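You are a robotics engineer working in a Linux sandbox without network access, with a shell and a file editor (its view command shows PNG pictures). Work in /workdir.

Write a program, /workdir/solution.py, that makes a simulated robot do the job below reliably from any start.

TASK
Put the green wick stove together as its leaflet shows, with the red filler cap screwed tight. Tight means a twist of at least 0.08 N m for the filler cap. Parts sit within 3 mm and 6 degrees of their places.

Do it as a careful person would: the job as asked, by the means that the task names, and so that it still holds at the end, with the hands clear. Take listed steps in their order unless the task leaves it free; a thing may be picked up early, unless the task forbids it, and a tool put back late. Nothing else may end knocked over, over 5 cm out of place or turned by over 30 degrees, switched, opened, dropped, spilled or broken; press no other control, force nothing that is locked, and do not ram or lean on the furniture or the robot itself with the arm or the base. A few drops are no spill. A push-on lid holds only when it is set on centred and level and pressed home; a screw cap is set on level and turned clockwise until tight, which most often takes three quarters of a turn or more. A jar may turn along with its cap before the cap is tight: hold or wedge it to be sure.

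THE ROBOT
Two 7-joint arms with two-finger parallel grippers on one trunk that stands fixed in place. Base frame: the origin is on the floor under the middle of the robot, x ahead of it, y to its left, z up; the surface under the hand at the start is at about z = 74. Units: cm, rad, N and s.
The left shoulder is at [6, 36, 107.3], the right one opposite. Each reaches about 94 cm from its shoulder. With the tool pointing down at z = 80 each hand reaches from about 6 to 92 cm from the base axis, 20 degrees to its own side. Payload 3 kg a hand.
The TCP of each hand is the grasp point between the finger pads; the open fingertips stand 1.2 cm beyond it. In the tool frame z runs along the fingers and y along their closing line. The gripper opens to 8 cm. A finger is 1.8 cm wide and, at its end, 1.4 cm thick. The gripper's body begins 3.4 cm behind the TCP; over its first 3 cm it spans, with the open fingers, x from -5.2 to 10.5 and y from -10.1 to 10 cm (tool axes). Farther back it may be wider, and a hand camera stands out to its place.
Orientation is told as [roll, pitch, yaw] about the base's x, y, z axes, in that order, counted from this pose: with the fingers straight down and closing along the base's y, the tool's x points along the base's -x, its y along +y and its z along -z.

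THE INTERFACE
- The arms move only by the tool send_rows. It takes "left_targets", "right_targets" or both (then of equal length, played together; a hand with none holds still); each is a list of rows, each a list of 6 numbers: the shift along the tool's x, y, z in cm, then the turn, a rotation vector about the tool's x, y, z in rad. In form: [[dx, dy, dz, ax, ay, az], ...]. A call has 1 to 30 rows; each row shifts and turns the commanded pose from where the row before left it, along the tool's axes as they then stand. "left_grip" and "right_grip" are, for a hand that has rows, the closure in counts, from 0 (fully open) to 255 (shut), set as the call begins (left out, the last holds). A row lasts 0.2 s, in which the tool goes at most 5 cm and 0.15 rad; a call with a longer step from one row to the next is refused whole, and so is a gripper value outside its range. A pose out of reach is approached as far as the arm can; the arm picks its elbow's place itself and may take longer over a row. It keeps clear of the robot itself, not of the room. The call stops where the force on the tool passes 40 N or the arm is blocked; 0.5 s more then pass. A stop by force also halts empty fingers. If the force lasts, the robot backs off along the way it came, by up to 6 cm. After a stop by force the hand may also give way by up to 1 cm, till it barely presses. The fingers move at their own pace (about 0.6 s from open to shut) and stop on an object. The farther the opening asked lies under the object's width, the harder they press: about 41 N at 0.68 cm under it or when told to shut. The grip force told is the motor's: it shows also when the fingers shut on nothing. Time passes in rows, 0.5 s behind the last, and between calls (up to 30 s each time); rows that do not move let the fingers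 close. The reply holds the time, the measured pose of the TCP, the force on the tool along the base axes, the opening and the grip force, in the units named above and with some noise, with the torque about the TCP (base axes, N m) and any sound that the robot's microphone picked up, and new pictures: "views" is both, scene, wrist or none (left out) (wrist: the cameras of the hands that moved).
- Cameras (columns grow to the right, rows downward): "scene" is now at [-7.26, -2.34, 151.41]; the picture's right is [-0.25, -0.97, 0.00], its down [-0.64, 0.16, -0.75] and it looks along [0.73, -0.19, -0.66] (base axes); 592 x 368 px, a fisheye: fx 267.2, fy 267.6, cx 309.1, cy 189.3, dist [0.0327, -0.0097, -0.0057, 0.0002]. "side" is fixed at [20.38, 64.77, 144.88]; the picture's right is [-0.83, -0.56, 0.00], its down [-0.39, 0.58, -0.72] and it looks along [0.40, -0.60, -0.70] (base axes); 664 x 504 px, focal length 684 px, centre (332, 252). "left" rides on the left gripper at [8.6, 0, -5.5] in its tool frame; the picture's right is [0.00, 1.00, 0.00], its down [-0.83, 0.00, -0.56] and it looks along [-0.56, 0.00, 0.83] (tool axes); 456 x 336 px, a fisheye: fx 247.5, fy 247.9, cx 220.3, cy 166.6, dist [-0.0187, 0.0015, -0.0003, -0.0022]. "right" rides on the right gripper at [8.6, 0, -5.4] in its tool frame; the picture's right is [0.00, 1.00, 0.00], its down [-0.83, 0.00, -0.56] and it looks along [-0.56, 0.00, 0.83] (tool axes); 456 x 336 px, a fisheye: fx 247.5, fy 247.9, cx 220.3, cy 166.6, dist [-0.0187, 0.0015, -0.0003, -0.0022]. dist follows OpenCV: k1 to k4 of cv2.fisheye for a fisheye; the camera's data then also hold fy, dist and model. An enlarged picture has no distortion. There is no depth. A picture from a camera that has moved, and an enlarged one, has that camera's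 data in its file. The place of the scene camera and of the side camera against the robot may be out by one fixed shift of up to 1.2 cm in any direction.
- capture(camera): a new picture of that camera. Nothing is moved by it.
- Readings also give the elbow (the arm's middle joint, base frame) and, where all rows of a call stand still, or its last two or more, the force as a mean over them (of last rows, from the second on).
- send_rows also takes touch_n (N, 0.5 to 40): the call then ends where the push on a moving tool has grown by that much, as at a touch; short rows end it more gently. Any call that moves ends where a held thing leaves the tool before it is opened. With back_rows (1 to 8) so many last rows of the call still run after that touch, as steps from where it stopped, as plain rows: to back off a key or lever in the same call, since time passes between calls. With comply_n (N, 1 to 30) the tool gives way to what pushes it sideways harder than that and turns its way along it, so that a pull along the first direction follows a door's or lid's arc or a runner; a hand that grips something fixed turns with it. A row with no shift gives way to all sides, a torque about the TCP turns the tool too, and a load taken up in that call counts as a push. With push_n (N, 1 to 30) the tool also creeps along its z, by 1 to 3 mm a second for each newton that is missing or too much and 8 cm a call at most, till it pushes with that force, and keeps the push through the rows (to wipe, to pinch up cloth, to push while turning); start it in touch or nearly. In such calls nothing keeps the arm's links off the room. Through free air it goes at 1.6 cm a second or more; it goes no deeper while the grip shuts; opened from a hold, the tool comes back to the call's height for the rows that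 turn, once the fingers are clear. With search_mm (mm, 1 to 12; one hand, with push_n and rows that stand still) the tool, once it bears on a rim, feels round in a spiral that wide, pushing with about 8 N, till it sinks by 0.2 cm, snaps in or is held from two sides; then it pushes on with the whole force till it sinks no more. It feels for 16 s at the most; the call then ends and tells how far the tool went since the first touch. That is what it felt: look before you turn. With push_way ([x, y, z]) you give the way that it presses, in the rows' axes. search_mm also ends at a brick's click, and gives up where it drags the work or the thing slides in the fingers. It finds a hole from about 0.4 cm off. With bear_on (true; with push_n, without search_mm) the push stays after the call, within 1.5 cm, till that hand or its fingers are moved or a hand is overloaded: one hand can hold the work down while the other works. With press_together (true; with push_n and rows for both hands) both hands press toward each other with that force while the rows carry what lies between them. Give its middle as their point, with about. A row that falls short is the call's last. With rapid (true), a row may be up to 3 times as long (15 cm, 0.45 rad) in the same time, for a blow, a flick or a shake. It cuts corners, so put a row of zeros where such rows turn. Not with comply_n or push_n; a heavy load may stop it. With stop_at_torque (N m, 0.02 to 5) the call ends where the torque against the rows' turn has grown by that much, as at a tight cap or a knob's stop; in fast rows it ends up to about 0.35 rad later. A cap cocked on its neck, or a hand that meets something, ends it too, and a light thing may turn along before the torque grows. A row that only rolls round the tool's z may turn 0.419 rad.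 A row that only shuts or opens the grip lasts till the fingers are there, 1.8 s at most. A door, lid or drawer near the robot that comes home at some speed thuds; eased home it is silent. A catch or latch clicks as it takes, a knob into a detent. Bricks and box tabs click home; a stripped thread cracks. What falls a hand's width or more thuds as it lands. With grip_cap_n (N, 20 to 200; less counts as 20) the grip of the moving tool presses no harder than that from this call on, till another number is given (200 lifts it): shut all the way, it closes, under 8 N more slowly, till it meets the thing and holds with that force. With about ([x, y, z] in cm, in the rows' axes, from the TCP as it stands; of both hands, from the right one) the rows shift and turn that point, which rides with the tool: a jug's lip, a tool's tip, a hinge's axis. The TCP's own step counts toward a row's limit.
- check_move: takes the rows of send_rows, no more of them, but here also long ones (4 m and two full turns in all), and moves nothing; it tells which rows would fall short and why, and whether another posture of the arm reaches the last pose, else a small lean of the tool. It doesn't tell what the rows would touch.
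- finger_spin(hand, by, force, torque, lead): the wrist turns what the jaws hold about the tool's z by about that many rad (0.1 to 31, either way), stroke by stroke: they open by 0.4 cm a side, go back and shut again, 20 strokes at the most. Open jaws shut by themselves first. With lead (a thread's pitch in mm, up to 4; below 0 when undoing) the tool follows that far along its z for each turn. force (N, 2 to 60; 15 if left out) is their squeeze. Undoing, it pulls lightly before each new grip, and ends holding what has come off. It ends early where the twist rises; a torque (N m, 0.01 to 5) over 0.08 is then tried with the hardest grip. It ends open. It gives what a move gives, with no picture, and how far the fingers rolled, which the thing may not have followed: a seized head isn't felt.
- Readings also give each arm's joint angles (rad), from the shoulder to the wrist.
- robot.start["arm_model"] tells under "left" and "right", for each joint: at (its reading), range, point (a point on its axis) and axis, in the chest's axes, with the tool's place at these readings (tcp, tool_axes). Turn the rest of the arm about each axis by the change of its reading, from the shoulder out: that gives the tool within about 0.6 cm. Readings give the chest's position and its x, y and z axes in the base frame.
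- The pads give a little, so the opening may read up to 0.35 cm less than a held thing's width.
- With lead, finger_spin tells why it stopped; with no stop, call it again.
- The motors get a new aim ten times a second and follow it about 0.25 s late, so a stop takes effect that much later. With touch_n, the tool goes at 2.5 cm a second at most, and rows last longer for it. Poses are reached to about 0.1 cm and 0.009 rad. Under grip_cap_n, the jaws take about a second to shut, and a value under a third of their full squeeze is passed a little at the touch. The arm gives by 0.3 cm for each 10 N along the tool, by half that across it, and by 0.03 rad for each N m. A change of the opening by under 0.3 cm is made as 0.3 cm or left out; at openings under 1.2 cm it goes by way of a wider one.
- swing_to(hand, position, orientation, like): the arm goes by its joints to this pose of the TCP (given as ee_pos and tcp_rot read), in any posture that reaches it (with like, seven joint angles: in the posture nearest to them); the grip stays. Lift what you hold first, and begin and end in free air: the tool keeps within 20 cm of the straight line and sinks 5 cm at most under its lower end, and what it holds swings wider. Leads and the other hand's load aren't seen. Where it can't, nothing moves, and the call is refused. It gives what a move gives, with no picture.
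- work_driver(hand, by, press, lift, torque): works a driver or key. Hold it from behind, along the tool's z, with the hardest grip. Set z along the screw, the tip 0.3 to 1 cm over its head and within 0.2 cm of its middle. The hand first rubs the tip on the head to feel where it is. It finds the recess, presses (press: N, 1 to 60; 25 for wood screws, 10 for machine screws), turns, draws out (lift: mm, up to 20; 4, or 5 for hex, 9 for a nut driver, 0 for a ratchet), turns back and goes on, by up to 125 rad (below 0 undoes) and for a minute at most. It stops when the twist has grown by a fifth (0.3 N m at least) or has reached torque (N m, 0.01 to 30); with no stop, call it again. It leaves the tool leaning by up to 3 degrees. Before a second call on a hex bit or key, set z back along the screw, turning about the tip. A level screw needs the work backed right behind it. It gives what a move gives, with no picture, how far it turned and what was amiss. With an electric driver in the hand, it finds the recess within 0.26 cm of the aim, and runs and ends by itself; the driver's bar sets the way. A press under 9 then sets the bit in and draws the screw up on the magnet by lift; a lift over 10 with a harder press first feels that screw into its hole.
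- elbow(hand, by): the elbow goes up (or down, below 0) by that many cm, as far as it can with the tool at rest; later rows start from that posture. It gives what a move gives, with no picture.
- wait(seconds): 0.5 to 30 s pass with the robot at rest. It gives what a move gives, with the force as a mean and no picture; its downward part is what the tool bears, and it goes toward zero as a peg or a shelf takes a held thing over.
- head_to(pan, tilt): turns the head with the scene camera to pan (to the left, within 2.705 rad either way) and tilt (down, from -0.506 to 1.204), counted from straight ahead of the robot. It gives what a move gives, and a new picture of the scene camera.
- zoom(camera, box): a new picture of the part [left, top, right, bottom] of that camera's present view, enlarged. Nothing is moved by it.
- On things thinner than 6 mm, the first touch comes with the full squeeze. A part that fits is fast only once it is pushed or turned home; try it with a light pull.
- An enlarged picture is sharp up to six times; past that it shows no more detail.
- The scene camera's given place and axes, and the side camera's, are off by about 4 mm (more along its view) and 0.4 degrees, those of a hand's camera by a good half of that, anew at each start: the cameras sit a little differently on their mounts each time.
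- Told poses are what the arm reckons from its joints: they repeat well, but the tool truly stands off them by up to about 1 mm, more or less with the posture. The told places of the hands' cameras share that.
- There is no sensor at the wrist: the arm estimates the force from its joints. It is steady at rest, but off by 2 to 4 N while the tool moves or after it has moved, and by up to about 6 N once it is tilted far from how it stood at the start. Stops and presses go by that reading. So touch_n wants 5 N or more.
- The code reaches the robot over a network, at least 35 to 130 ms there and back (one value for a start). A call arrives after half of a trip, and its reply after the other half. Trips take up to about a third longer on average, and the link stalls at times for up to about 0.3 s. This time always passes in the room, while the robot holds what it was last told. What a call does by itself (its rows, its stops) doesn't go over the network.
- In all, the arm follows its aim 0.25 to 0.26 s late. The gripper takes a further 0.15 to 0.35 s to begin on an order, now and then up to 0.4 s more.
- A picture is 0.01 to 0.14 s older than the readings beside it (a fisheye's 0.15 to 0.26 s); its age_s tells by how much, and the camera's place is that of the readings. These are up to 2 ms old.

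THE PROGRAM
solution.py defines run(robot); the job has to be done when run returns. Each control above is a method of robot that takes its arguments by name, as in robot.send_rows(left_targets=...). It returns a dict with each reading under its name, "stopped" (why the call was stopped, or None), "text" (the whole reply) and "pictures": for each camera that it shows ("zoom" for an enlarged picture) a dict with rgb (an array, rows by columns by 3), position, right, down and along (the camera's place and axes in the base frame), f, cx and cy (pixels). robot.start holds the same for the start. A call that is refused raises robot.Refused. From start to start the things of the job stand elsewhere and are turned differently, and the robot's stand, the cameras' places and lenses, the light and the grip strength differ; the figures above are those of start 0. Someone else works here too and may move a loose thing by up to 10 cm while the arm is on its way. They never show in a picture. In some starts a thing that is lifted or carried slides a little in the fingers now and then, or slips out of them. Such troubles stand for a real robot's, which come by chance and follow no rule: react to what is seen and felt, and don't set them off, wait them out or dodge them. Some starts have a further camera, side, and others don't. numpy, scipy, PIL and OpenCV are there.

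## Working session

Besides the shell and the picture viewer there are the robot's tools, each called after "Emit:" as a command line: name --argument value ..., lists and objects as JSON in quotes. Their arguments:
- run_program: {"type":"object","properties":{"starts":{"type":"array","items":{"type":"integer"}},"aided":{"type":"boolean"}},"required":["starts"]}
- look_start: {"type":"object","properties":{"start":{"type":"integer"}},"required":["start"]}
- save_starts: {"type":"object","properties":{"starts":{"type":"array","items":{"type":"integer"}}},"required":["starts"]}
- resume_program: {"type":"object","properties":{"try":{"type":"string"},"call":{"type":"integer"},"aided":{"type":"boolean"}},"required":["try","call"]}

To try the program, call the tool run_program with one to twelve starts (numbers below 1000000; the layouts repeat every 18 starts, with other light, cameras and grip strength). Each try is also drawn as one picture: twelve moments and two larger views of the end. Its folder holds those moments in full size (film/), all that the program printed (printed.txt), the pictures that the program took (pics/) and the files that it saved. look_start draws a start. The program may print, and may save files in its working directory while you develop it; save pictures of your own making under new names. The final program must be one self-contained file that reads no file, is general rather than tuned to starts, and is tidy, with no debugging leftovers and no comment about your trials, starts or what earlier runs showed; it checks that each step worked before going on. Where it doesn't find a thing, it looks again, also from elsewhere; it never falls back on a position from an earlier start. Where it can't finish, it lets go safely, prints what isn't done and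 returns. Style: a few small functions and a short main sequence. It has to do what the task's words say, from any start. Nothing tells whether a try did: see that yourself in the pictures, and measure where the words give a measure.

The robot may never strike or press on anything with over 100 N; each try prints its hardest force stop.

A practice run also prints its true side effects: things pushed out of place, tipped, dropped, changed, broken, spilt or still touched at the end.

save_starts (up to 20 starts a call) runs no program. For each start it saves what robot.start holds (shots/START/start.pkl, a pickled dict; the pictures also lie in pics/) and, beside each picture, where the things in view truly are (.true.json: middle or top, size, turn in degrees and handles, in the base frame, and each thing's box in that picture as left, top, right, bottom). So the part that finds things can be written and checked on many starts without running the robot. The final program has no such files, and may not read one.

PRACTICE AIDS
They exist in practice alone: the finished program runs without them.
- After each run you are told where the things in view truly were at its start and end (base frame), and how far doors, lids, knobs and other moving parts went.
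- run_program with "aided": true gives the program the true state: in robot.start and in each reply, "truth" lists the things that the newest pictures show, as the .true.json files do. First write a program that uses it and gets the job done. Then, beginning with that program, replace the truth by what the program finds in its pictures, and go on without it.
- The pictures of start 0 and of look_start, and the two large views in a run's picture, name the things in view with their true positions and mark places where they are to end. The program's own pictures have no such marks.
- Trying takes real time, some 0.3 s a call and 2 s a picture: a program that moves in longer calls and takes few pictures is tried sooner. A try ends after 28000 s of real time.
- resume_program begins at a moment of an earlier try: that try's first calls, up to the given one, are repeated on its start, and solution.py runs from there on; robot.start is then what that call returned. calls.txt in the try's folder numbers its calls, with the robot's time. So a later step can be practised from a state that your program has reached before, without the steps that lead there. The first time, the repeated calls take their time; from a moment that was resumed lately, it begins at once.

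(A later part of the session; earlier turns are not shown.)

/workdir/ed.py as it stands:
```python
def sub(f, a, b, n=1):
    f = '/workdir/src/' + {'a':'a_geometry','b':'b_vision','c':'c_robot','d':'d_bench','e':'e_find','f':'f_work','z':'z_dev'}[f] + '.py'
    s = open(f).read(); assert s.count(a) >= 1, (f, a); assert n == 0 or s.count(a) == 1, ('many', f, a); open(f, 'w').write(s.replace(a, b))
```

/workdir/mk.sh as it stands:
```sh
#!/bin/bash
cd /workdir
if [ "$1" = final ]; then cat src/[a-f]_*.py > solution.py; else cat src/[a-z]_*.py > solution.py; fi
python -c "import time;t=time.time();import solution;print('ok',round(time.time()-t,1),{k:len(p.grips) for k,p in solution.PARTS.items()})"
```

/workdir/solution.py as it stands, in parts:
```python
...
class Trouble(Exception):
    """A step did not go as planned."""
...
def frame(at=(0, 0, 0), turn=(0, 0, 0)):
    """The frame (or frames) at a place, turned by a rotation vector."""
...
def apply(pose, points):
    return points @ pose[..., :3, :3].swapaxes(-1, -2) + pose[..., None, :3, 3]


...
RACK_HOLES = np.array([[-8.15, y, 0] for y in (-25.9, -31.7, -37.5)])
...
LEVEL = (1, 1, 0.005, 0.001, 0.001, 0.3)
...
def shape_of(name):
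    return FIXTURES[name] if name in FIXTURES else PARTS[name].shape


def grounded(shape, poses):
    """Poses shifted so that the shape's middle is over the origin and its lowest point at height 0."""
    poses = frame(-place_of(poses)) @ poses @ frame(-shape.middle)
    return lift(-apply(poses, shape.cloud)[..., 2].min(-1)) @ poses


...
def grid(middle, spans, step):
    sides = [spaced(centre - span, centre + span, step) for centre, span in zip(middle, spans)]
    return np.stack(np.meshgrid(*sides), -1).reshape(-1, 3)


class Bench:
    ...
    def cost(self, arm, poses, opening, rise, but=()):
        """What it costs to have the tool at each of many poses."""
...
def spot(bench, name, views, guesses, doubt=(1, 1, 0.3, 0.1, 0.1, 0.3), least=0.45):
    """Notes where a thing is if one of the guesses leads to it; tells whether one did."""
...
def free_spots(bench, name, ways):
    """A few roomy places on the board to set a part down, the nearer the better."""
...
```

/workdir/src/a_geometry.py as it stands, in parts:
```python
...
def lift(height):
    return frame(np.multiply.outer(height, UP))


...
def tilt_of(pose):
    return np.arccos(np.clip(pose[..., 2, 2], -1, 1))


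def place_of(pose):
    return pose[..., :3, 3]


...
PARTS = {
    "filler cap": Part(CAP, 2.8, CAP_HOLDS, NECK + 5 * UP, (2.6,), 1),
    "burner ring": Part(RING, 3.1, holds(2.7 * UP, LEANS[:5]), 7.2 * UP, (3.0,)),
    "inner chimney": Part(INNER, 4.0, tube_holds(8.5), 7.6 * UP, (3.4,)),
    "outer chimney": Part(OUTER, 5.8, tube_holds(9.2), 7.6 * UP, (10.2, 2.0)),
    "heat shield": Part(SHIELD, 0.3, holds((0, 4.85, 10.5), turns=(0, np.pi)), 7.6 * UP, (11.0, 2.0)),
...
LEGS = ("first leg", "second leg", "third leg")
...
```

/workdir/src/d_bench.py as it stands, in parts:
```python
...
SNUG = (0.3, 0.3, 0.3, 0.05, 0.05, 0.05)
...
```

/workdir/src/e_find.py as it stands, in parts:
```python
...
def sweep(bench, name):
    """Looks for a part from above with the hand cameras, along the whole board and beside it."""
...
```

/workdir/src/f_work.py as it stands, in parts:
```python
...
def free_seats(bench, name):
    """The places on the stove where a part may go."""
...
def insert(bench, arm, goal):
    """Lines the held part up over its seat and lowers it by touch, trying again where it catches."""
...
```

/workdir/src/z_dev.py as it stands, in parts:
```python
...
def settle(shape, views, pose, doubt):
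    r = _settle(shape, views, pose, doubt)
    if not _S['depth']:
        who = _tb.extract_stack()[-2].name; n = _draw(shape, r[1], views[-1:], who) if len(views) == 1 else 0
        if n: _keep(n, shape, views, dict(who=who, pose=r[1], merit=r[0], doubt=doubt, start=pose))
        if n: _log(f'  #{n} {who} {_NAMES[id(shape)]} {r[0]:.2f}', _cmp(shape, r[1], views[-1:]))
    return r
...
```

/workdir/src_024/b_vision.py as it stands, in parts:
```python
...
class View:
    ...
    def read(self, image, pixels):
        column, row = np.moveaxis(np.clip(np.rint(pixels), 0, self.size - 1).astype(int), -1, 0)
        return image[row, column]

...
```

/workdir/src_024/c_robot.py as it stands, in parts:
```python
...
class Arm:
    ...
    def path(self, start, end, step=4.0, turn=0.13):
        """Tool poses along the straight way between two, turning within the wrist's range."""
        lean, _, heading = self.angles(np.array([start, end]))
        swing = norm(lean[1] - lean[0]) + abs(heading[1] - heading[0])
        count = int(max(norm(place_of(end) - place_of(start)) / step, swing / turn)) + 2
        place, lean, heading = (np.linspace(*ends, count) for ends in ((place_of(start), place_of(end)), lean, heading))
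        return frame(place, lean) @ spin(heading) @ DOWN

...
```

Emit:
run_program --starts '[2,14,16,17,3,12]' --aided true

```text
start 2: the program ran to its end; ended at 947 s after 634 calls; force stops 0; side effects: none; picture: runs/026_start2/film.png
truly, at the start (base frame, cm): stove base middle [52.6, 5.9, 79.3], turned -90.0 degrees; burner ring middle [48.2, 22.5, 76.1], turned -90.0 degrees; inner chimney middle [51.4, -35.6, 79.1], turned 45.0 degrees; outer chimney middle [50.4, -10.7, 79.5], turned -164.0 degrees; heat shield middle [55.4, -23.7, 80.1], turned 89.0 degrees; stove leg middle [44.5, -20.0, 82.5], turned -90.0 degrees; stove leg middle [44.5, -25.8, 82.5], turned -90.0 degrees; stove leg middle [44.5, -31.6, 82.5], turned -90.0 degrees; pan support middle [53.7, 39.4, 76.1], turned -90.0 degrees; filler cap middle [42.6, 37.2, 75.7], turned -180.0 degrees; stove leaflet middle [80.1, 17.3, 87.3], turned -89.0 degrees; stove parts board middle [52.6, 5.9, 75.8], turned -90.0 degrees; sieve disc middle [64.5, -48.5, 75.0], turned -90.0 degrees; pulp bag middle [78.5, -48.5, 77.2], turned -90.0 degrees
truly, at the end (base frame, cm): stove base middle [52.6, 5.9, 79.3], turned -90.0 degrees; burner ring middle [52.6, 5.9, 83.3], turned -81.0 degrees; inner chimney middle [52.6, 5.8, 86.7], turned 14.0 degrees; outer chimney middle [52.6, 5.9, 87.1], turned -21.0 degrees; heat shield middle [52.6, 6.0, 87.7], turned 130.0 degrees; stove leg middle [60.6, 5.9, 87.5], turned 31.0 degrees; stove leg middle [48.6, 12.9, 87.5], turned 174.0 degrees; stove leg middle [48.5, -1.0, 87.5], turned 1.0 degrees; pan support middle [53.5, 5.9, 95.1], turned -90.0 degrees; filler cap middle [45.2, 6.0, 80.8], turned 134.0 degrees
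Trouble: the right hand did not get there: the held thing left the tool (test).
The stove is assembled.

start 14: the program ran to its end; ended at 913 s after 610 calls; force stops 0; side effects: none; picture: runs/026_start14/film.png
truly, at the start (base frame, cm): stove base middle [45.7, -4.0, 79.3], turned -90.0 degrees; burner ring middle [41.3, 12.5, 76.1], turned -90.0 degrees; inner chimney middle [41.9, -24.9, 79.1], turned -20.0 degrees; outer chimney middle [57.2, -21.9, 79.5], turned -123.0 degrees; heat shield middle [46.3, -38.4, 80.1], turned 26.0 degrees; stove leg middle [37.5, -30.0, 82.5], turned -90.0 degrees; stove leg middle [37.5, -35.8, 82.5], turned -90.0 degrees; stove leg middle [37.4, -41.6, 82.5], turned -90.0 degrees; pan support middle [50.1, 31.6, 76.1], turned -162.0 degrees; filler cap middle [54.4, 14.8, 75.7], turned 156.0 degrees; stove leaflet middle [79.3, 11.3, 87.3], turned -84.0 degrees; sieve disc middle [59.5, -58.5, 75.0], turned -90.0 degrees; stove parts board middle [45.7, -4.0, 75.8], turned -90.0 degrees
truly, at the end (base frame, cm): stove base middle [45.6, -4.0, 79.3], turned -90.0 degrees; burner ring middle [45.6, -4.0, 83.3], turned -74.0 degrees; inner chimney middle [45.6, -3.9, 86.7], turned -22.0 degrees; outer chimney middle [45.7, -3.9, 87.1], turned -88.0 degrees; heat shield middle [45.6, -4.0, 87.7], turned 54.0 degrees; stove leg middle [53.6, -4.0, 87.5], turned 137.0 degrees; stove leg middle [41.5, 3.0, 87.5], turned -73.0 degrees; stove leg middle [41.4, -10.9, 87.5], turned -66.0 degrees; pan support middle [45.0, -4.8, 95.1], turned 150.0 degrees; filler cap middle [38.2, -3.9, 80.8], turned -122.0 degrees
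Trouble: the filler cap is no longer where it was.
Trouble: the right hand did not get there: the held thing left the tool (test).
The stove is assembled.

start 16: the program ran to its end; ended at 1052 s after 765 calls; force stops 0; side effects: none; picture: runs/026_start16/film.png
truly, at the start (base frame, cm): stove base middle [49.7, 4.1, 79.3], turned -88.0 degrees; burner ring middle [39.5, 22.4, 76.1], turned -169.0 degrees; inner chimney middle [41.9, -38.8, 79.1], turned 117.0 degrees; outer chimney middle [45.8, -14.1, 79.5], turned 77.0 degrees; heat shield middle [52.8, -30.4, 80.1], turned 152.0 degrees; stove leg middle [42.8, -22.2, 82.5], turned -88.0 degrees; stove leg middle [43.0, -28.0, 82.5], turned -88.0 degrees; stove leg middle [43.3, -33.8, 82.5], turned -88.0 degrees; pan support middle [45.4, 40.8, 76.1], turned 168.0 degrees; filler cap middle [57.8, 22.2, 75.7], turned 4.0 degrees; stove leaflet middle [82.2, 21.9, 87.3], turned -106.0 degrees; sieve disc middle [64.5, -48.5, 75.0], turned -90.0 degrees; stove parts board middle [49.7, 4.1, 75.8], turned -88.0 degrees; pulp bag middle [78.5, -48.5, 77.2], turned -90.0 degrees
truly, at the end (base frame, cm): stove base middle [49.6, 4.1, 79.3], turned -88.0 degrees; burner ring middle [49.6, 4.1, 83.3], turned -178.0 degrees; inner chimney middle [41.9, -38.8, 79.1], turned 117.0 degrees; outer chimney middle [45.8, -14.1, 79.5], turned 77.0 degrees; heat shield middle [52.8, -30.4, 80.1], turned 152.0 degrees; stove leg middle [42.8, -22.2, 82.5], turned -88.0 degrees; stove leg middle [43.0, -28.0, 82.5], turned -88.0 degrees; stove leg middle [43.3, -33.8, 82.5], turned -88.0 degrees; pan support middle [45.4, 40.8, 76.1], turned 168.0 degrees; filler cap middle [42.3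, 3.9, 80.8], turned -37.0 degrees
Trouble: the burner ring is not in the fingers as it should be.
Trouble: the burner ring is nowhere to be seen.
Trouble: the burner ring is nowhere to be seen.
Trouble: the burner ring is nowhere to be seen.
Trouble: the burner ring is nowhere to be seen.
Trouble: the burner ring is nowhere to be seen.
Trouble: the burner ring is nowhere to be seen.
Trouble: the burner ring is nowhere to be seen.
Trouble: the burner ring is nowhere to be seen.
Trouble: the burner ring is nowhere to be seen.
Trouble: the burner ring is nowhere to be seen.
Trouble: the burner ring is nowhere to be seen.
Trouble: the burner ring is nowhere to be seen.
Trouble: the burner ring is nowhere to be seen.
Not done: burner ring, inner chimney, outer chimney, heat shield, first leg, second leg, third leg, pan support

start 17: the program ran to its end; ended at 887 s after 578 calls; force stops 0; side effects: none; picture: runs/026_start17/film.png
truly, at the start (base frame, cm): stove base middle [56.0, 11.2, 79.3], turned -91.0 degrees; burner ring middle [51.7, 27.7, 76.1], turned -91.0 degrees; inner chimney middle [48.6, -8.7, 79.1], turned -140.0 degrees; outer chimney middle [66.4, -7.3, 79.5], turned -59.0 degrees; heat shield middle [54.6, -25.2, 80.1], turned -5.0 degrees; stove leg middle [47.6, -14.7, 82.5], turned -91.0 degrees; stove leg middle [47.5, -20.5, 82.5], turned -91.0 degrees; stove leg middle [47.4, -26.3, 82.5], turned -91.0 degrees; pan support middle [49.4, 45.1, 76.1], turned 164.0 degrees; filler cap middle [63.8, 33.1, 75.7], turned -11.0 degrees; stove parts board middle [56.0, 11.2, 75.8], turned -91.0 degrees; sieve disc middle [69.5, -43.5, 75.0], turned -90.0 degrees; stove leaflet middle [84.4, 23.6, 87.3], turned -86.0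 degrees
truly, at the end (base frame, cm): stove base middle [55.9, 11.2, 79.3], turned -91.0 degrees; burner ring middle [55.9, 11.2, 83.3], turned -75.0 degrees; inner chimney middle [55.9, 11.1, 86.7], turned -154.0 degrees; outer chimney middle [55.9, 11.2, 87.1], turned -41.0 degrees; heat shield middle [56.0, 11.2, 87.7], turned 25.0 degrees; stove leg middle [63.9, 11.1, 87.5], turned -35.0 degrees; stove leg middle [52.0, 18.2, 87.5], turned -168.0 degrees; stove leg middle [51.8, 4.3, 87.5], turned -104.0 degrees; pan support middle [55.5, 10.5, 95.1], turned 149.0 degrees; filler cap middle [48.5, 11.3, 80.8], turned -26.0 degrees
Trouble: the right hand did not get there: the held thing left the tool (test).
The stove is assembled.

start 3: the program ran to its end; ended at 2104 s after 1431 calls; force stops 0; side effects: none; picture: runs/026_start3/film.png
truly, at the start (base frame, cm): stove base middle [60.8, -0.9, 79.3], turned -92.0 degrees; burner ring middle [56.9, 15.7, 76.1], turned -92.0 degrees; inner chimney middle [49.8, -17.6, 79.1], turned 23.0 degrees; outer chimney middle [57.2, -38.4, 79.5], turned -93.0 degrees; heat shield middle [69.6, -29.5, 80.1], turned 26.0 degrees; stove leg middle [51.8, -26.6, 82.5], turned -92.0 degrees; stove leg middle [51.6, -32.4, 82.5], turned -92.0 degrees; stove leg middle [51.4, -38.2, 82.5], turned -92.0 degrees; pan support middle [59.0, 36.4, 76.1], turned 165.0 degrees; filler cap middle [66.4, 14.9, 75.7], turned -38.0 degrees; stove parts board middle [60.8, -0.9, 75.8], turned -92.0 degrees; stove leaflet middle [91.2, 13.5, 87.3], turned -82.0 degrees
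truly, at the end (base frame, cm): stove base middle [60.8, -0.9, 79.3], turned -92.0 degrees; burner ring middle [60.8, -0.9, 83.3], turned -82.0 degrees; inner chimney middle [60.8, -0.9, 86.7], turned 21.0 degrees; outer chimney middle [60.8, -0.9, 87.1], turned 166.0 degrees; heat shield middle [60.9, -0.9, 87.7], turned 56.0 degrees; stove leg middle [68.8, -1.3, 87.5], turned 133.0 degrees; stove leg middle [57.0, 6.1, 87.5], turned 173.0 degrees; stove leg middle [56.5, -9.3, 84.5], turned 177.0 degrees; pan support middle [59.0, 36.4, 76.1], turned 165.0 degrees; filler cap middle [53.4, -0.7, 80.8], turned 66.0 degrees
Trouble: the right hand did not get there: the held thing left the tool (test).
Trouble: the right hand did not get there: stopped in row 1 (right hand): the held thing left the tool; the commanded pose is now the measured one.
Trouble: the third leg is nowhere to be seen.
Trouble: the third leg is nowhere to be seen.
Trouble: the third leg is nowhere to be seen.
Trouble: the third leg is nowhere to be seen.
Trouble: the third leg is nowhere to be seen.
Trouble: the third leg is nowhere to be seen.
Trouble: the third leg is nowhere to be seen.
Trouble: the third leg is nowhere to be seen.
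Trouble: the third leg is nowhere to be seen.
Trouble: the third leg is nowhere to be seen.
Trouble: the third leg is nowhere to be seen.
Not done: third leg, pan support

start 12: the program ran to its end; ended at 948 s after 634 calls; force stops 0; side effects: none; picture: runs/026_start12/film.png
truly, at the start (base frame, cm): stove base middle [55.7, -4.6, 79.3], turned -92.0 degrees; burner ring middle [51.7, 12.0, 76.1], turned -92.0 degrees; inner chimney middle [43.0, -20.3, 79.1], turned -1.0 degrees; outer chimney middle [65.9, -24.7, 79.5], turned -148.0 degrees; heat shield middle [62.8, -37.0, 80.1], turned 19.0 degrees; stove leg middle [46.9, -30.3, 82.5], turned -92.0 degrees; stove leg middle [46.8, -36.1, 82.5], turned -92.0 degrees; stove leg middle [46.6, -41.9, 82.5], turned -92.0 degrees; pan support middle [50.3, 34.7, 76.1], turned 31.0 degrees; filler cap middle [66.9, 14.3, 75.7], turned 164.0 degrees; stove parts board middle [55.7, -4.6, 75.8], turned -92.0 degrees; stove leaflet middle [86.8, 13.7, 87.3], turned -95.0 degrees
truly, at the end (base frame, cm): stove base middle [55.7, -4.6, 79.3], turned -92.0 degrees; burner ring middle [55.7, -4.6, 83.3], turned -88.0 degrees; inner chimney middle [55.7, -4.6, 86.7], turned 16.0 degrees; outer chimney middle [55.7, -4.5, 87.1], turned 15.0 degrees; heat shield middle [55.7, -4.6, 87.7], turned 59.0 degrees; stove leg middle [63.6, -4.8, 87.5], turned 21.0 degrees; stove leg middle [51.8, 2.5, 87.5], turned -72.0 degrees; stove leg middle [51.4, -11.4, 87.5], turned 179.0 degrees; pan support middle [55.3, -3.8, 95.1], turned 28.0 degrees; filler cap middle [48.3, -4.3, 80.8], turned 127.0 degrees
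Trouble: the right hand did not get there: the held thing left the tool (test).
The stove is assembled.
```

```bash
cd /workdir && grep -n -m1 -B22 -A22 "TROUBLE" runs/026_start16/log.txt | cut -c1-170; echo; grep -n -B14 -A12 "the commanded pose is now" runs/026_start3/log.txt | cut -c1-190 | head -60
```

```text
31-[83 126s]    stop send_rows stopped in row 9 (left hand): TOUCH [[-1.5, 0.4, -3.2]]
32-[85 127s]   #23 examine filler cap 0.85 [42.26  3.91 81.62] tilt 1.9 err [-0.04  0.11  0.12] true tilt 0
33-[85 127s] examine foot in tool [0.1  0.06 1.74] axis [-0.05 -0.02 -1.  ] opening 2.81
34-[86 147s]    spin [42.24, 3.95, 82.27] [0.6, 0.7, -1.2] fingers rolled: 6.301 | strokes: 3
35-[87 176s]    spin [42.27, 3.98, 82.14] [-1.6, 2.4, -0.8] fingers rolled: 6.301 | strokes: 3
36-[88 201s]    stop finger_spin the twist at the wrist rose to the torque asked for []
37-[88 201s]    spin [42.23, 3.92, 82.09] [1.4, -0.3, -0.5] fingers rolled: 1.676 | strokes: 3 | stopped: the twist at the wrist rose to the torque asked for
38-[91 204s] let_go
39-[105 222s]   #24 track_base stove base 0.84 [49.69  4.04 79.3 ] tilt 0.0 err [ 0.09 -0.06  0.  ] true tilt 0
40-[105 222s]   #25 inspect filler cap 0.94 [42.28  3.79 80.87] tilt 0.1 err [-0.02 -0.11  0.07] true tilt 0
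41-[105 222s] is_seated filler cap True [-7.41 -0.02  5.12]
42-[115 239s]   #26 inspect burner ring 0.90 [39.43 22.38 76.1 ] tilt 0.3 err [-0.07 -0.02  0.  ] true tilt 0
43-[115 239s] is_seated burner ring False [-9.66 18.66  0.  ]
44-[116 239s] plan burner ring left final grip [ 0.  -0.   2.7] 0.0 pick [39.43 22.39 77.6 ] lean 0 heading -68 wound -0.0 place [49.69  4.04 84.8 ] lean 0 heading -73 wo
45-[121 245s]   #27 confirm burner ring 0.88 [39.47 22.39 76.13] tilt 0.2 err [-0.03 -0.01  0.03] true tilt 0
46-[125 250s]   #28 confirm burner ring 0.79 [39.48 22.39 76.15] tilt 0.1 err [-0.02 -0.01  0.05] true tilt 0
47-[129 254s]   #29 examine burner ring 0.82 [39.44 22.4  80.65] tilt 0.1 err [-0.06 -0.    0.05] true tilt 0
48-[129 254s] examine foot in tool [-0.02 -0.02  2.7 ] axis [ 0.  0. -1.] opening 3.06
49-[134 260s]   #30 examine burner ring 0.83 [49.62  4.02 87.16] tilt 0.1 err [-0.08  0.02  0.06] true tilt 0
50-[134 260s] examine foot in tool [-0.03 -0.02  3.36] axis [ 0.  0. -1.] opening 3.01
51-[136 262s]   #31 track_base stove base 0.81 [49.56  4.17 79.3 ] tilt 0.0 err [-0.04  0.07  0.  ] true tilt 0
52-[139 266s]    stop send_rows stopped in row 10 (left hand): the held thing left the tool; the commanded pose is now the measured one [[0.1, -0.1, 0.8]]
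53:[139 266s] TROUBLE the burner ring is not in the fingers as it should be
54-[142 270s] recover
55-[152 280s]   #32 track_base stove base 0.71 [49.53  4.17 79.31] tilt 0.0 err [-0.07  0.07  0.01] true tilt 0
56-[152 280s]   #33 inspect burner ring 0.00 [49.53  4.22 76.11] tilt 0.1 err [-0.07  0.12 -7.19] true tilt 0
57-[152 280s]   #34 inspect burner ring 0.44 [49.64  4.21 82.01] tilt 22.1 err [ 0.04  0.11 -1.29] true tilt 0
58-[156 285s]   #35 spot burner ring 0.12 [42.77 -8.01 76.48] tilt 17.8 err [ -6.83 -12.11  -6.82] true tilt 0
59-[160 288s]   #36 spot burner ring 0.10 [42.22 15.93 76.05] tilt 12.1 err [-7.38 11.83 -7.25] true tilt 0
60-[170 298s]   #37 spot stove leaflet 0.68 [81.99 21.51 87.25] tilt 0.0
61-[170 298s]   #38 spot heat shield 0.84 [ 53.28 -30.55  79.66] tilt 0.2 err [ 0.48 -0.15 -0.44] true tilt 0
62-[170 298s]   #39 spot stove leg 0.68 [ 42.95 -22.22  82.39] tilt 0.9 err [ 0.15 -0.02 -0.11] true tilt 0
63-[170 298s]   #40 spot stove leg 0.71 [ 43.1  -27.98  82.53] tilt 1.0 err [0.1  0.02 0.03] true tilt 0
64-[170 298s]   #41 spot stove leg 0.70 [ 43.25 -33.74  82.56] tilt 0.5 err [-0.05  0.06  0.06] true tilt 0
65-[170 298s]   #42 spot outer chimney 0.84 [ 45.79 -14.04  79.52] tilt 0.5 err [-0.01  0.06  0.02] true tilt 0
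66-[170 298s]   #43 spot inner chimney 0.90 [ 42.  -38.8  79. ] tilt 0.7 err [ 0.1  0.  -0.1] true tilt 0
67-[170 298s]   #44 spot burner ring 0.32 [ 63.93 -47.14  75.29] tilt 8.6 err [ 14.33 -51.24  -8.01] true tilt 0
68-[170 298s]   #45 spot pan support 0.74 [45.4  41.66 76.08] tilt 0.2 err [-0.19 -0.02 -0.02] true tilt 0
69-[170 298s] survey
70-[174 314s]   #46 spot burner ring 0.09 [ 23.67 -26.52  75.08] tilt 3.8 err [-25.93 -30.62  -8.22] true tilt 0
71-[178 319s]   #47 spot burner ring 0.31 [ 63.63 -48.38  74.98] tilt 17.4 err [ 14.03 -52.48  -8.32] true tilt 0
72-[182 323s]   #48 spot burner ring 0.10 [ 21.61 -24.47  75.57] tilt 10.7 err [-27.99 -28.57  -7.73] true tilt 0
73-[185 326s]   #49 spot burner ring 0.07 [72.93 -2.39 75.41] tilt 15.7 err [23.33 -6.49 -7.89] true tilt 0
74-[192 335s]   #50 spot burner ring 0.11 [24.21 33.22 75.02] tilt 4.8 err [-25.39  29.12  -8.28] true tilt 0
75-[196 339s]   #51 spot burner ring 0.07 [66.33 21.45 75.47] tilt 2.5 err [16.73 17.35 -7.83] true tilt 0

168-[454 720s] recover
169-[462 729s]   #96 inspect stove leg 0.15 [ 50.84 -37.61  82.74] tilt 1.7 err [-2.86  8.29  6.24] true tilt 108
170-[462 729s]   #97 inspect stove leg 0.40 [ 51.21 -41.71  82.03] tilt 29.2 err [-2.49  4.19  5.53] true tilt 108
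171-[462 729s]   #98 inspect stove leg 0.36 [ 51.63 -39.93  78.28] tilt 102.8 err [-2.07  5.97  1.78] true tilt 108
172-[466 734s]   #99 spot stove leg 0.56 [ 53.54 -45.56  76.13] tilt 102.6 err [-0.16  0.34 -0.37] true tilt 108
173-[474 744s]   #100 inspect stove leg 0.55 [ 53.7  -45.86  76.41] tilt 106.9 err [ 0.    0.04 -0.09] true tilt 108
174-[474 744s]   #101 inspect stove leg 0.52 [ 53.55 -46.06  76.88] tilt 111.6 err [-0.15 -0.16  0.38] true tilt 108
175-[474 744s]   #102 inspect stove leg 0.45 [ 53.68 -45.59  76.23] tilt 70.3 err [-0.02  0.31 -0.27] true tilt 108
176-[474 744s] is_seated third leg False [ -8.02 -38.41   3.74]
177-[475 744s] plan third leg right spot grip [ 0.8 -0.   7. ] 90.0 pick [ 53.59 -45.54  77.37] lean 17 heading 109 wound 1.3 place [ 63.11 -34.83  76.3 ] lean 0 heading 90 wound 0.8
178-[480 754s]   #103 confirm stove leg 0.75 [ 53.64 -45.84  76.5 ] tilt 107.3 err [-0.06  0.06 -0.  ] true tilt 108
179-[484 760s]   #104 confirm stove leg 0.73 [ 53.61 -45.85  76.52] tilt 107.6 err [-0.09  0.05  0.02] true tilt 108
180-[488 764s]   #105 examine stove leg 0.70 [ 53.56 -45.85  81.08] tilt 107.4 err [-0.14  0.05 -0.02] true tilt 108
181-[488 764s] examine foot in tool [-7.14  0.08  0.69] axis [ 1. -0.  0.] opening 1.08
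182:[490 767s]    stop send_rows stopped in row 1 (right hand): the held thing left the tool; the commanded pose is now the measured one [[-1.5, -1.7, -1.6]]
183:[490 767s] TROUBLE the right hand did not get there: stopped in row 1 (right hand): the held thing left the tool; the commanded pose is now the measured one
184-[493 771s] recover
185-[500 780s]   #106 inspect stove leg 0.02 [ 54.73 -45.1   76.57] tilt 106.1 err [13.13  6.1   1.97] true tilt 90
186-[500 780s]   #107 inspect stove leg 0.25 [ 52.33 -44.34  75.86] tilt 105.0 err [10.73  6.86  1.26] true tilt 90
187-[500 780s]   #108 inspect stove leg 0.30 [ 55.4  -44.24  75.31] tilt 78.7 err [13.8   6.96  0.71] true tilt 90
188-[504 784s]   #109 spot stove leg 0.59 [ 41.49 -51.25  74.6 ] tilt 87.9 err [-0.11 -0.05  0.  ] true tilt 90
189-[512 794s]   #110 inspect stove leg 0.57 [ 41.55 -51.19  74.53] tilt 89.1 err [-0.05  0.01 -0.07] true tilt 90
190-[512 794s]   #111 inspect stove leg 0.51 [ 41.58 -51.18  74.55] tilt 90.4 err [-0.02  0.02 -0.05] true tilt 90
191-[512 794s]   #112 inspect stove leg 0.43 [ 41.64 -51.26  75.06] tilt 96.7 err [ 0.04 -0.06  0.46] true tilt 90
192-[512 794s] is_seated third leg False [-20.7  -44.16  -0.3 ]
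193-[513 794s] plan third leg right final grip [ 1.08  0.   13.08] 45.0 pick [ 43.78 -56.18  75.88] lean 44 heading -66 wound -1.4 place [56.22 -8.7  92.98] lean 45 heading 73 wound -0.0
194-[518 806s]   #113 confirm stove leg 0.71 [ 41.56 -51.16  74.54] tilt 89.4 err [-0.04  0.04 -0.06] true tilt 90
195-[522 811s]   #114 confirm stove leg 0.80 [ 41.56 -51.19  74.55] tilt 89.7 err [-0.04  0.01 -0.05] true tilt 90
```

```bash
cd /workdir && sed -n 196,232p runs/026_start3/log.txt | cut -c1-180
```

```text
[526 815s]   #115 examine stove leg 0.74 [ 41.58 -51.22  79.03] tilt 90.4 err [-0.02 -0.02 -0.07] true tilt 90
[526 815s] examine foot in tool [8.43 0.13 9.97] axis [-0.72 -0.01 -0.7 ] opening 1.1
[531 826s]   #116 examine stove leg 0.57 [56.61 -7.59 92.76] tilt 1.4 err [-0.19 -0.49 -0.04] true tilt 9
[531 826s] examine foot in tool [ 8.23  0.05 10.21] axis [-0.7   0.01 -0.71] opening 1.1
[533 828s]   #117 track_base stove base 0.79 [60.79 -0.81 79.29] tilt 0.1 err [-0.01  0.09 -0.01] true tilt 0
[536 835s]    stop send_rows stopped in row 18 (right hand): TOUCH [[-1.5, -1.9, -0.8]]
[538 836s]   #118 examine stove leg 0.69 [56.51 -7.32 87.48] tilt 2.0 err [-0.19 -0.42 -0.02] true tilt 9
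[538 836s] examine foot in tool [ 7.89  0.11 10.5 ] axis [-0.68  0.   -0.74] opening 1.1
[541 841s] let_go
[551 853s]   #119 track_base stove base 0.66 [60.68 -0.83 79.29] tilt 0.1 err [-0.12  0.07 -0.01] true tilt 0
[551 853s]   #120 inspect stove leg 0.16 [56.7  -7.22 87.48] tilt 1.7 err [0.2  2.08 2.98] true tilt 57
[551 853s]   #121 inspect stove leg 0.70 [ 56.13 -11.34  85.91] tilt 56.3 err [-0.37 -2.04  1.41] true tilt 57
[551 853s]   #122 inspect stove leg 0.23 [56.17 -9.87 78.21] tilt 95.5 err [-0.33 -0.57 -6.29] true tilt 57
[559 864s]   #123 inspect stove leg 0.36 [ 56.13 -11.27  85.9 ] tilt 56.7 err [-0.37 -1.97  1.4 ] true tilt 57
[559 864s]   #124 inspect stove leg 0.51 [57.03 -9.81 83.97] tilt 50.3 err [ 0.53 -0.51 -0.53] true tilt 57
[559 864s]   #125 inspect stove leg 0.22 [ 55.86 -10.07  78.71] tilt 101.6 err [-0.64 -0.77 -5.79] true tilt 57
[563 869s]   #126 spot stove leg 0.31 [57.67 -7.96 77.15] tilt 66.0 err [ 1.17  1.34 -7.35] true tilt 57
[567 873s]   #127 spot stove leg 0.13 [ 57.64 -12.45  75.38] tilt 86.6 err [ 1.14 -3.15 -9.12] true tilt 57
[577 886s]   #128 spot stove leaflet 0.59 [93.4  13.93 87.25] tilt 0.1
[577 886s]   #129 spot stove leg -0.00 [ 50.69 -37.69  82.51] tilt 1.2 err [ -5.81 -28.39  -1.99] true tilt 57
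[577 886s]   #130 spot pan support 0.77 [59.19 37.22 76.23] tilt 0.3 err [-0.04 -0.05  0.13] true tilt 0
[577 886s] survey
[581 894s]   #131 spot stove leg 0.46 [ 30.47 -41.77  74.87] tilt 83.6 err [-26.03 -32.47  -9.63] true tilt 57
[585 899s]   #132 spot stove leg 0.38 [ 87.54 -56.62  76.  ] tilt 118.7 err [ 31.04 -47.32  -8.5 ] true tilt 57
[589 904s]   #133 spot stove leg 0.45 [38.53 -6.95 76.33] tilt 102.3 err [-17.97   2.35  -8.17] true tilt 57
[593 908s]   #134 spot stove leg 0.56 [82.41 -3.28 76.43] tilt 69.3 err [ 13.61  -1.98 -11.07] true tilt 0
[602 920s]   #135 inspect stove leg 0.17 [82.44 -3.25 76.47] tilt 69.6 err [ 13.64  -1.95 -11.03] true tilt 0
[602 920s]   #136 inspect stove leg 0.38 [83.91 -1.16 75.63] tilt 98.1 err [ 15.11   0.14 -11.87] true tilt 0
[602 920s]   #137 inspect stove leg 0.47 [83.67 -1.14 74.98] tilt 83.2 err [ 14.87   0.16 -12.52] true tilt 0
[611 934s]   #138 inspect stove leg 0.32 [83.9  -1.11 75.02] tilt 85.6 err [ 15.1    0.19 -12.48] true tilt 0
[611 934s]   #139 inspect stove leg 0.40 [84.17 -1.   74.27] tilt 93.5 err [ 15.37   0.3  -13.23] true tilt 0
[611 934s]   #140 inspect stove leg 0.40 [84.17 -0.99 74.17] tilt 92.9 err [ 15.37   0.31 -13.33] true tilt 0
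[619 951s]   #141 spot stove leg 0.50 [37.09 17.01 76.46] tilt 76.8 err [-19.91  10.91 -11.04] true tilt 0
[626 960s]   #142 inspect stove leg 0.20 [38.59 18.07 75.63] tilt 75.6 err [-18.41  11.97 -11.87] true tilt 0
[626 960s]   #143 inspect stove leg 0.31 [39.15 17.63 74.88] tilt 109.8 err [-17.85  11.53 -12.62] true tilt 0
[626 960s]   #144 inspect stove leg 0.26 [38.6  14.76 73.43] tilt 85.4 err [-18.4    8.66 -14.07] true tilt 0
[630 967s]   #145 spot stove leg 0.56 [83.22 -0.81 75.89] tilt 74.8 err [ 14.42   0.49 -11.61] true tilt 0
```

```bash
cd /workdir && cat > /tmp/e3.py <<'E'
import sys; sys.path.insert(0,'/workdir')
from ed import sub
sub('b','''def refit(shape, views, pose, guesses, doubt, heights=()):
    """Gives (merit, pose) for the fit at a believed pose, unless a guess or another height is clearly better."""''',
'''def refit(shape, views, pose, guesses, doubt, slides=()):
    """Gives (merit, pose) for the fit at a believed pose, unless a guess or a slide along its axis is clearly better."""''')
sub('b','others = [settle(shape, views, lift(height) @ pose, doubt) for height in heights]','others = [settle(shape, views, pose @ lift(slide), doubt) for slide in slides]')
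sub('e','fit = refit(shape, views, believed, guesses, SNUG, np.arange(0.4, 3.1, 0.4))','fit = refit(shape, views, believed, guesses, SNUG, np.arange(0.4 if tilt_of(believed) < 0.3 else -2.8, 3.1, 0.4))')
sub('f','''def free_seats(bench, name):
    """The places on the stove where a part may go."""
    seats = bench.poses["base"] @ PARTS[name].seats
    others = [bench.poses[leg] for leg in LEGS if leg in bench.mounted and leg != name]
    if name in LEGS:
        return seats[[all(norm(place_of(seat) - place_of(other)) > 3 for other in others) for seat in seats]]
    return seats


''','')
sub('f','free_seats(bench, name)','bench.free_seats(name)',0)
sub('d','''    def shift_base(self, pose):''','''    def free_seats(self, name):
        """The places on the stove where a part may go."""
        taken = [place_of(self.poses[other]) for other in self.mounted if PARTS[other] is PARTS[name]]
        seats = self.poses["base"] @ PARTS[name].seats
        return seats[[all(norm(place_of(seat) - place) > 3 for place in taken) for seat in seats]]

    def shift_base(self, pose):''')
sub('e','''as noted, near there, and anywhere on the table."""''','''as noted, near there, on the board, in its seat, or elsewhere."""''')
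sub('e','''    bench.poses.pop(name, None)
    yield from sweep(bench, name)''','''    for seat in bench.free_seats(name):
        bench.poses[name] = seat
        yield
    del bench.poses[name]
    yield from sweep(bench, name)''')
sub('f','''            bench.poses[name] = arm.pose @ arm.held
            bench.poses[name][2, 3] = arm.source[2, 3]
            arm.holding = None
''','''            lost, seats = arm.pose @ arm.held, place_of(bench.free_seats(name))
            over_seat = norm((seats - place_of(lost))[:, :2], axis=1).min() < 3
            lost[2, 3] = seats[0, 2] if over_seat else arm.source[2, 3]
            bench.poses[name], arm.holding = lost, None
''')
sub('z',"_DROP = ('third leg',)","_DROP = ()")
E
python /tmp/e3.py && ./mk.sh && grep -n "free_seats" src/*.py | cut -c1-160
```

```text
ok 0.4 {'filler cap': 59, 'burner ring': 15, 'inner chimney': 79, 'outer chimney': 68, 'heat shield': 54, 'pan support': 26, 'first leg': 65, 'second leg': 65, 'third leg': 65}
src/d_bench.py:92:    def free_seats(self, name):
src/e_find.py:181:    for seat in bench.free_seats(name):
src/f_work.py:8:    misses = (apply(bench.free_seats(name), top) - apply(pose, top))[:, 0]
src/f_work.py:41:    yield bench.free_seats(name)[:1], True
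src/f_work.py:143:    if part.shape is CAP and norm(place_of(bench.poses[name]) - place_of(bench.free_seats(name)[0])) < 1.8:
src/f_work.py:243:            lost, seats = arm.pose @ arm.held, place_of(bench.free_seats(name))
```

```bash
cd /workdir && for r in 017 018 019 020 025 026; do cat runs/${r}_start*/printed.txt; done | grep -v "nowhere\|assembled\|Not done\|(test)" | cut -c1-110 | sort | uniq -c | sort -rn | head -30; python - <<'E'
import sys; sys.path.insert(0,'/workdir')
import solution as s, numpy as np
print(s.frame(np.zeros((0,3))).shape)
E
```

```text
     23 Trouble: the second leg is not in the fingers as it should be.
     15 Trouble: there is no way to take the third leg.
     15 Trouble: there is no way to take the second leg.
      9 Trouble: there is no way to take the first leg.
      8 inner chimney: no hand gets a view of the inner chimney
      8 filler cap: there is no way to take the filler cap
      6 third leg: there is no way to take the third leg
      5 heat shield: the heat shield does not go into its seat
      4 Trouble: the first leg is no longer where it was.
      2 second leg: the second leg does not go into its seat
      2 Trouble: the second leg is no longer where it was.
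      2 Trouble: the right hand did not get there: stopped in row 5 (right hand): the held thing left the tool; the co
      2 Trouble: the pan support is no longer where it was.
      2 Trouble: the filler cap is no longer where it was.
      1 third leg: the third leg is no longer where it was
      1 third leg: the third leg does not go into its seat
      1 the right camera's views of the base don't agree
      1 outer chimney: the right hand did not get there: stopped in row 4 (right hand): the held thing left the tool; 
      1 outer chimney: the right hand did not get there: stopped in row 3 (right hand): the held thing left the tool; 
      1 outer chimney: the outer chimney does not go into its seat
      1 outer chimney: the left hand did not get there: stopped in row 3 (left hand): the held thing left the tool; th
      1 inner chimney: the left hand did not get there: stopped in row 5 (left hand): the held thing left the tool; th
      1 inner chimney: the inner chimney does not go into its seat
      1 heat shield: the right hand did not get there: stopped in row 5 (right hand): the held thing left the tool; th
      1 first leg: the first leg does not go into its seat
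      1 Trouble: the right hand did not get there: stopped in row 6 (right hand): the force on the tool passed its lim
      1 Trouble: the right hand did not get there: stopped in row 1 (right hand): the held thing left the tool; the co
      1 Trouble: the pan support does not go into its seat.
      1 Trouble: the heat shield is no longer where it was.
      1 Trouble: the burner ring is not in the fingers as it should be.
(0, 4, 4)
```

```bash
cd /workdir && for f in runs/0{17,18,19,20,25,26}_start*/log.txt; do grep -H -B1 "no longer where" $f | grep confirm | sed 's/runs\///; s/\/log.txt//' | cut -c1-150; done; grep -l "no hand gets" runs/*/printed.txt; grep -l "don't agree" runs/*/printed.txt
```

```text
017_start4-[1354 1940s]   #299 confirm stove leg 0.46 [ 34.67 -43.07  82.62] tilt 0.3 err [ 0.07 -0.27  0.12] true tilt 0
018_start4-[64 109s]   #18 confirm filler cap 0.01 [49.63 16.67 75.57] tilt 0.9 err [ 0.23 -5.53 -0.13] true tilt 0
018_start8-[381 624s]   #82 confirm heat shield 0.08 [ 52.92 -35.89  79.99] tilt 1.0 err [-2.08 -5.99 -0.11] true tilt 0
019_start12-[355 541s]   #78 confirm stove leg 0.33 [ 54.29 -30.28  75.78] tilt 92.8 err [-0.81  0.42 -1.12] true tilt 103
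019_start12-[381 579s]   #85 confirm stove leg 0.26 [ 56.07 -30.34  75.11] tilt 78.4 err [ 0.97  0.36 -1.79] true tilt 103
019_start12-[446 674s]   #104 confirm stove leg 0.45 [ 53.83 -30.6   76.65] tilt 92.8 err [-1.27  0.1  -0.25] true tilt 103
019_start12-[489 736s]   #117 confirm stove leg 0.37 [ 55.08 -30.69  76.94] tilt 86.4 err [-0.02  0.01  0.04] true tilt 103
019_start3-[110 226s]   #27 confirm burner ring 0.04 [56.87 15.71 76.13] tilt 1.8 err [-1.03 -6.19  0.03] true tilt 0
019_start4-[597 886s]   #118 confirm pan support 0.03 [40.08 30.58 76.09] tilt 0.8 err [-0.3   6.15  0.  ] true tilt 0
020_start14-[457 692s]   #96 confirm stove leg 0.48 [ 48.02 -31.7   75.78] tilt 92.1 err [-0.08  0.1   0.28] true tilt 90
020_start14-[474 723s]   #100 confirm stove leg 0.48 [ 47.97 -31.74  75.61] tilt 90.2 err [-0.13  0.06  0.11] true tilt 90
025_start16-[507 758s]   #95 confirm pan support 0.01 [45.34 41.59 76.05] tilt 1.0 err [-0.94  6.01 -0.07] true tilt 0
026_start14-[64 111s]   #18 confirm filler cap 0.02 [54.45 14.85 75.67] tilt 2.6 err [ 4.05  6.25 -0.03] true tilt 0
runs/017_start8/printed.txt
runs/017_start10/printed.txt
```

```bash
cd /workdir && python - <<'E'
import glob,re,numpy as np,collections
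C=collections.Counter(); n=0
for f in sorted(glob.glob('runs/*/log.txt')):
    L=open(f).read(); n+=1
    for m in re.finditer(r'#(\d+) (confirm|inspect) ([a-z ]+) (-?[\d.]+) \[([^\]]*)\].*err \[([^\]]*)\] true tilt (\d+)',L):
        e=np.array(m[6].split(),float); p=np.array(m[5].split(),float)
        if m[2]=='confirm' and np.hypot(*e[:2])>3: print(f[5:-8],m[1],m[3],m[4],e.round(1),m[7])
print(n)
E
```

```text
015_start2 36 inner chimney 0.63 [-0.8 24.8 -0.4] 0
015_start2 37 inner chimney 0.30 [-0.7 24.8 -0.6] 0
015_start2 40 inner chimney 0.68 [-1.1 24.6 -0.4] 0
015_start2 41 inner chimney 0.60 [-0.8 24.9 -0.8] 0
015_start2 44 inner chimney 0.48 [-1.7 24.9  4.9] 0
015_start2 47 inner chimney 0.68 [-1.4 24.8 -0.4] 0
015_start2 48 inner chimney 0.62 [-1.3 24.8 -0.6] 0
015_start2 53 inner chimney 0.66 [-1.5 25.6 -0.7] 0
015_start2 54 inner chimney 0.55 [-1.5 25.4 -0.7] 0
015_start2 57 inner chimney 0.69 [-1.8 24.8  1.4] 0
015_start2 60 inner chimney 0.66 [-1.7 24.8  1.7] 0
015_start2 61 inner chimney 0.73 [-1.7 24.8  1.8] 0
016_start12 187 pan support 0.08 [-0.4  3.7 -0.1] 0
016_start14 111 pan support 0.08 [ 0.1  7.3 -0.2] 0
018_start4 18 filler cap 0.01 [ 0.2 -5.5 -0.1] 0
018_start8 82 heat shield 0.08 [-2.1 -6.  -0.1] 0
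019_start3 27 burner ring 0.04 [-1.  -6.2  0. ] 0
019_start4 118 pan support 0.03 [-0.3  6.2  0. ] 0
025_start16 95 pan support 0.01 [-0.9  6.  -0.1] 0
026_start14 18 filler cap 0.02 [ 4.   6.2 -0. ] 0
52
```

```bash
cd /workdir && cat > /tmp/e4.py <<'E'
import sys; sys.path.insert(0,'/workdir')
from ed import sub
sub('b','while len(chosen) < count and scores.max() > -np.inf:','while len(chosen) < count and scores.max(initial=-np.inf) > -np.inf:')
sub('f','''    costs = np.array([[bench.cost(arm, ways[:, None, None] @ by_top, part.approach, 10.0, but=(name,)).min((1, 2))
                       for arm in bench.arms] for ways in spots]).min(1).ravel()
''','''    costs = np.ravel([np.minimum(*(bench.cost(arm, ways[:, None, None] @ by_top, part.approach, 10.0, but=(name,))
                                   for arm in bench.arms)).min((1, 2)) for ways in spots])
''')
sub('f','''            goal = arm.source if name in LEGS else free_spots(bench, name, [grounded(shape_of(name), arm.pose @ arm.held)])[0]
''','''            spots = [] if name in LEGS else free_spots(bench, name, [grounded(shape_of(name), arm.pose @ arm.held)])
            goal = spots[0] if spots else arm.source
''')
sub('e','''def survey(bench):''','''def spot_leg(bench, name, views):
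    """Notes where a leg stands: in its hole of the rack, or else somewhere on the board."""
    board, upright = bench.poses["board"], (0.3, 0.3, 0.1, 0.01, 0.01, 0.01)
    if not spot(bench, name, views, board @ frame(grid(RACK_HOLES[LEGS.index(name)], (0.6, 0.6, 0), 0.3)), upright, 0.3):
        spot(bench, name, views, board @ frame(grid((0, 0, 0), (12, 43, 0), 0.5)), upright, 0.55)


def survey(bench):''')
sub('e','''            hole = apply(bench.poses["board"], RACK_HOLES)[LEGS.index(name)]
            spot(bench, name, tiles, frame(grid(hole, (0.6, 0.6, 0), 0.3)), (0.3, 0.3, 0.1, 0.01, 0.01, 0.01), 0.3)
''','''            spot_leg(bench, name, tiles)
''')
sub('e','''    if "board" not in bench.poses:
        spot(bench, "board", tiles, frame(grid((0, 0, 0), (10, 10, 0), 1.0)) @ bench.poses["base"], LEVEL, 0.0)
''','''    under_base = frame(grid((0, 0, 0), (10, 10, 0), 1.0)) @ bench.poses["base"]
    if "board" not in bench.poses and not spot(bench, "board", tiles, under_base, LEVEL, 0.0):
        raise Trouble("the parts board is not in view")
''')
E
python /tmp/e4.py && ./mk.sh final && awk 'length>125{print FILENAME":"FNR": "length}' src/[a-f]_*.py; python - <<'E'
import ast,collections
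src=open('/workdir/solution.py').read(); t=ast.parse(src)
uses=collections.Counter(n.id for n in ast.walk(t) if isinstance(n,ast.Name) and isinstance(n.ctx,ast.Load))+collections.Counter(n.attr for n in ast.walk(t) if isinstance(n,ast.Attribute) and isinstance(n.ctx,ast.Load))
for n in ast.walk(t):
    if isinstance(n,(ast.FunctionDef,ast.ClassDef)) and not uses[n.name]: print('unused',n.name)
    if isinstance(n,ast.Name) and isinstance(n.ctx,ast.Store) and not uses[n.id]: print('unused name',n.id)
    if isinstance(n,ast.Attribute) and isinstance(n.ctx,ast.Store) and not uses[n.attr]: print('unused attr',n.attr)
print(sorted([(n.end_lineno-n.lineno+1,n.name) for n in ast.walk(t) if isinstance(n,ast.FunctionDef)])[-8:])
E
grep -h "spot stove parts board" runs/02[056]*/log.txt | awk '{print $8}' | sort | head -3
```

```text
ok 0.4 {'filler cap': 59, 'burner ring': 15, 'inner chimney': 79, 'outer chimney': 68, 'heat shield': 54, 'pan support': 26, 'first leg': 65, 'second leg': 65, 'third leg': 65}
src/a_geometry.py:236: 138
src/a_geometry.py:244: 126
src/b_vision.py:14: 126
src/b_vision.py:60: 138
src/b_vision.py:140: 135
src/e_find.py:29: 126
src/e_find.py:101: 130
src/e_find.py:140: 140
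src/e_find.py:183: 134
unused run
unused __init__
unused __init__
unused __init__
unused __init__
unused __init__
unused __init__
unused __init__
unused name _
unused name _
unused name _
unused name _
unused name _
unused name _
[(18, 'survey'), (19, 'recover'), (19, 'transfers'), (19, 'travel'), (21, 'hides'), (26, 'refine'), (28, 'inspect'), (33, 'insert')]
0.66
0.67
0.68
```

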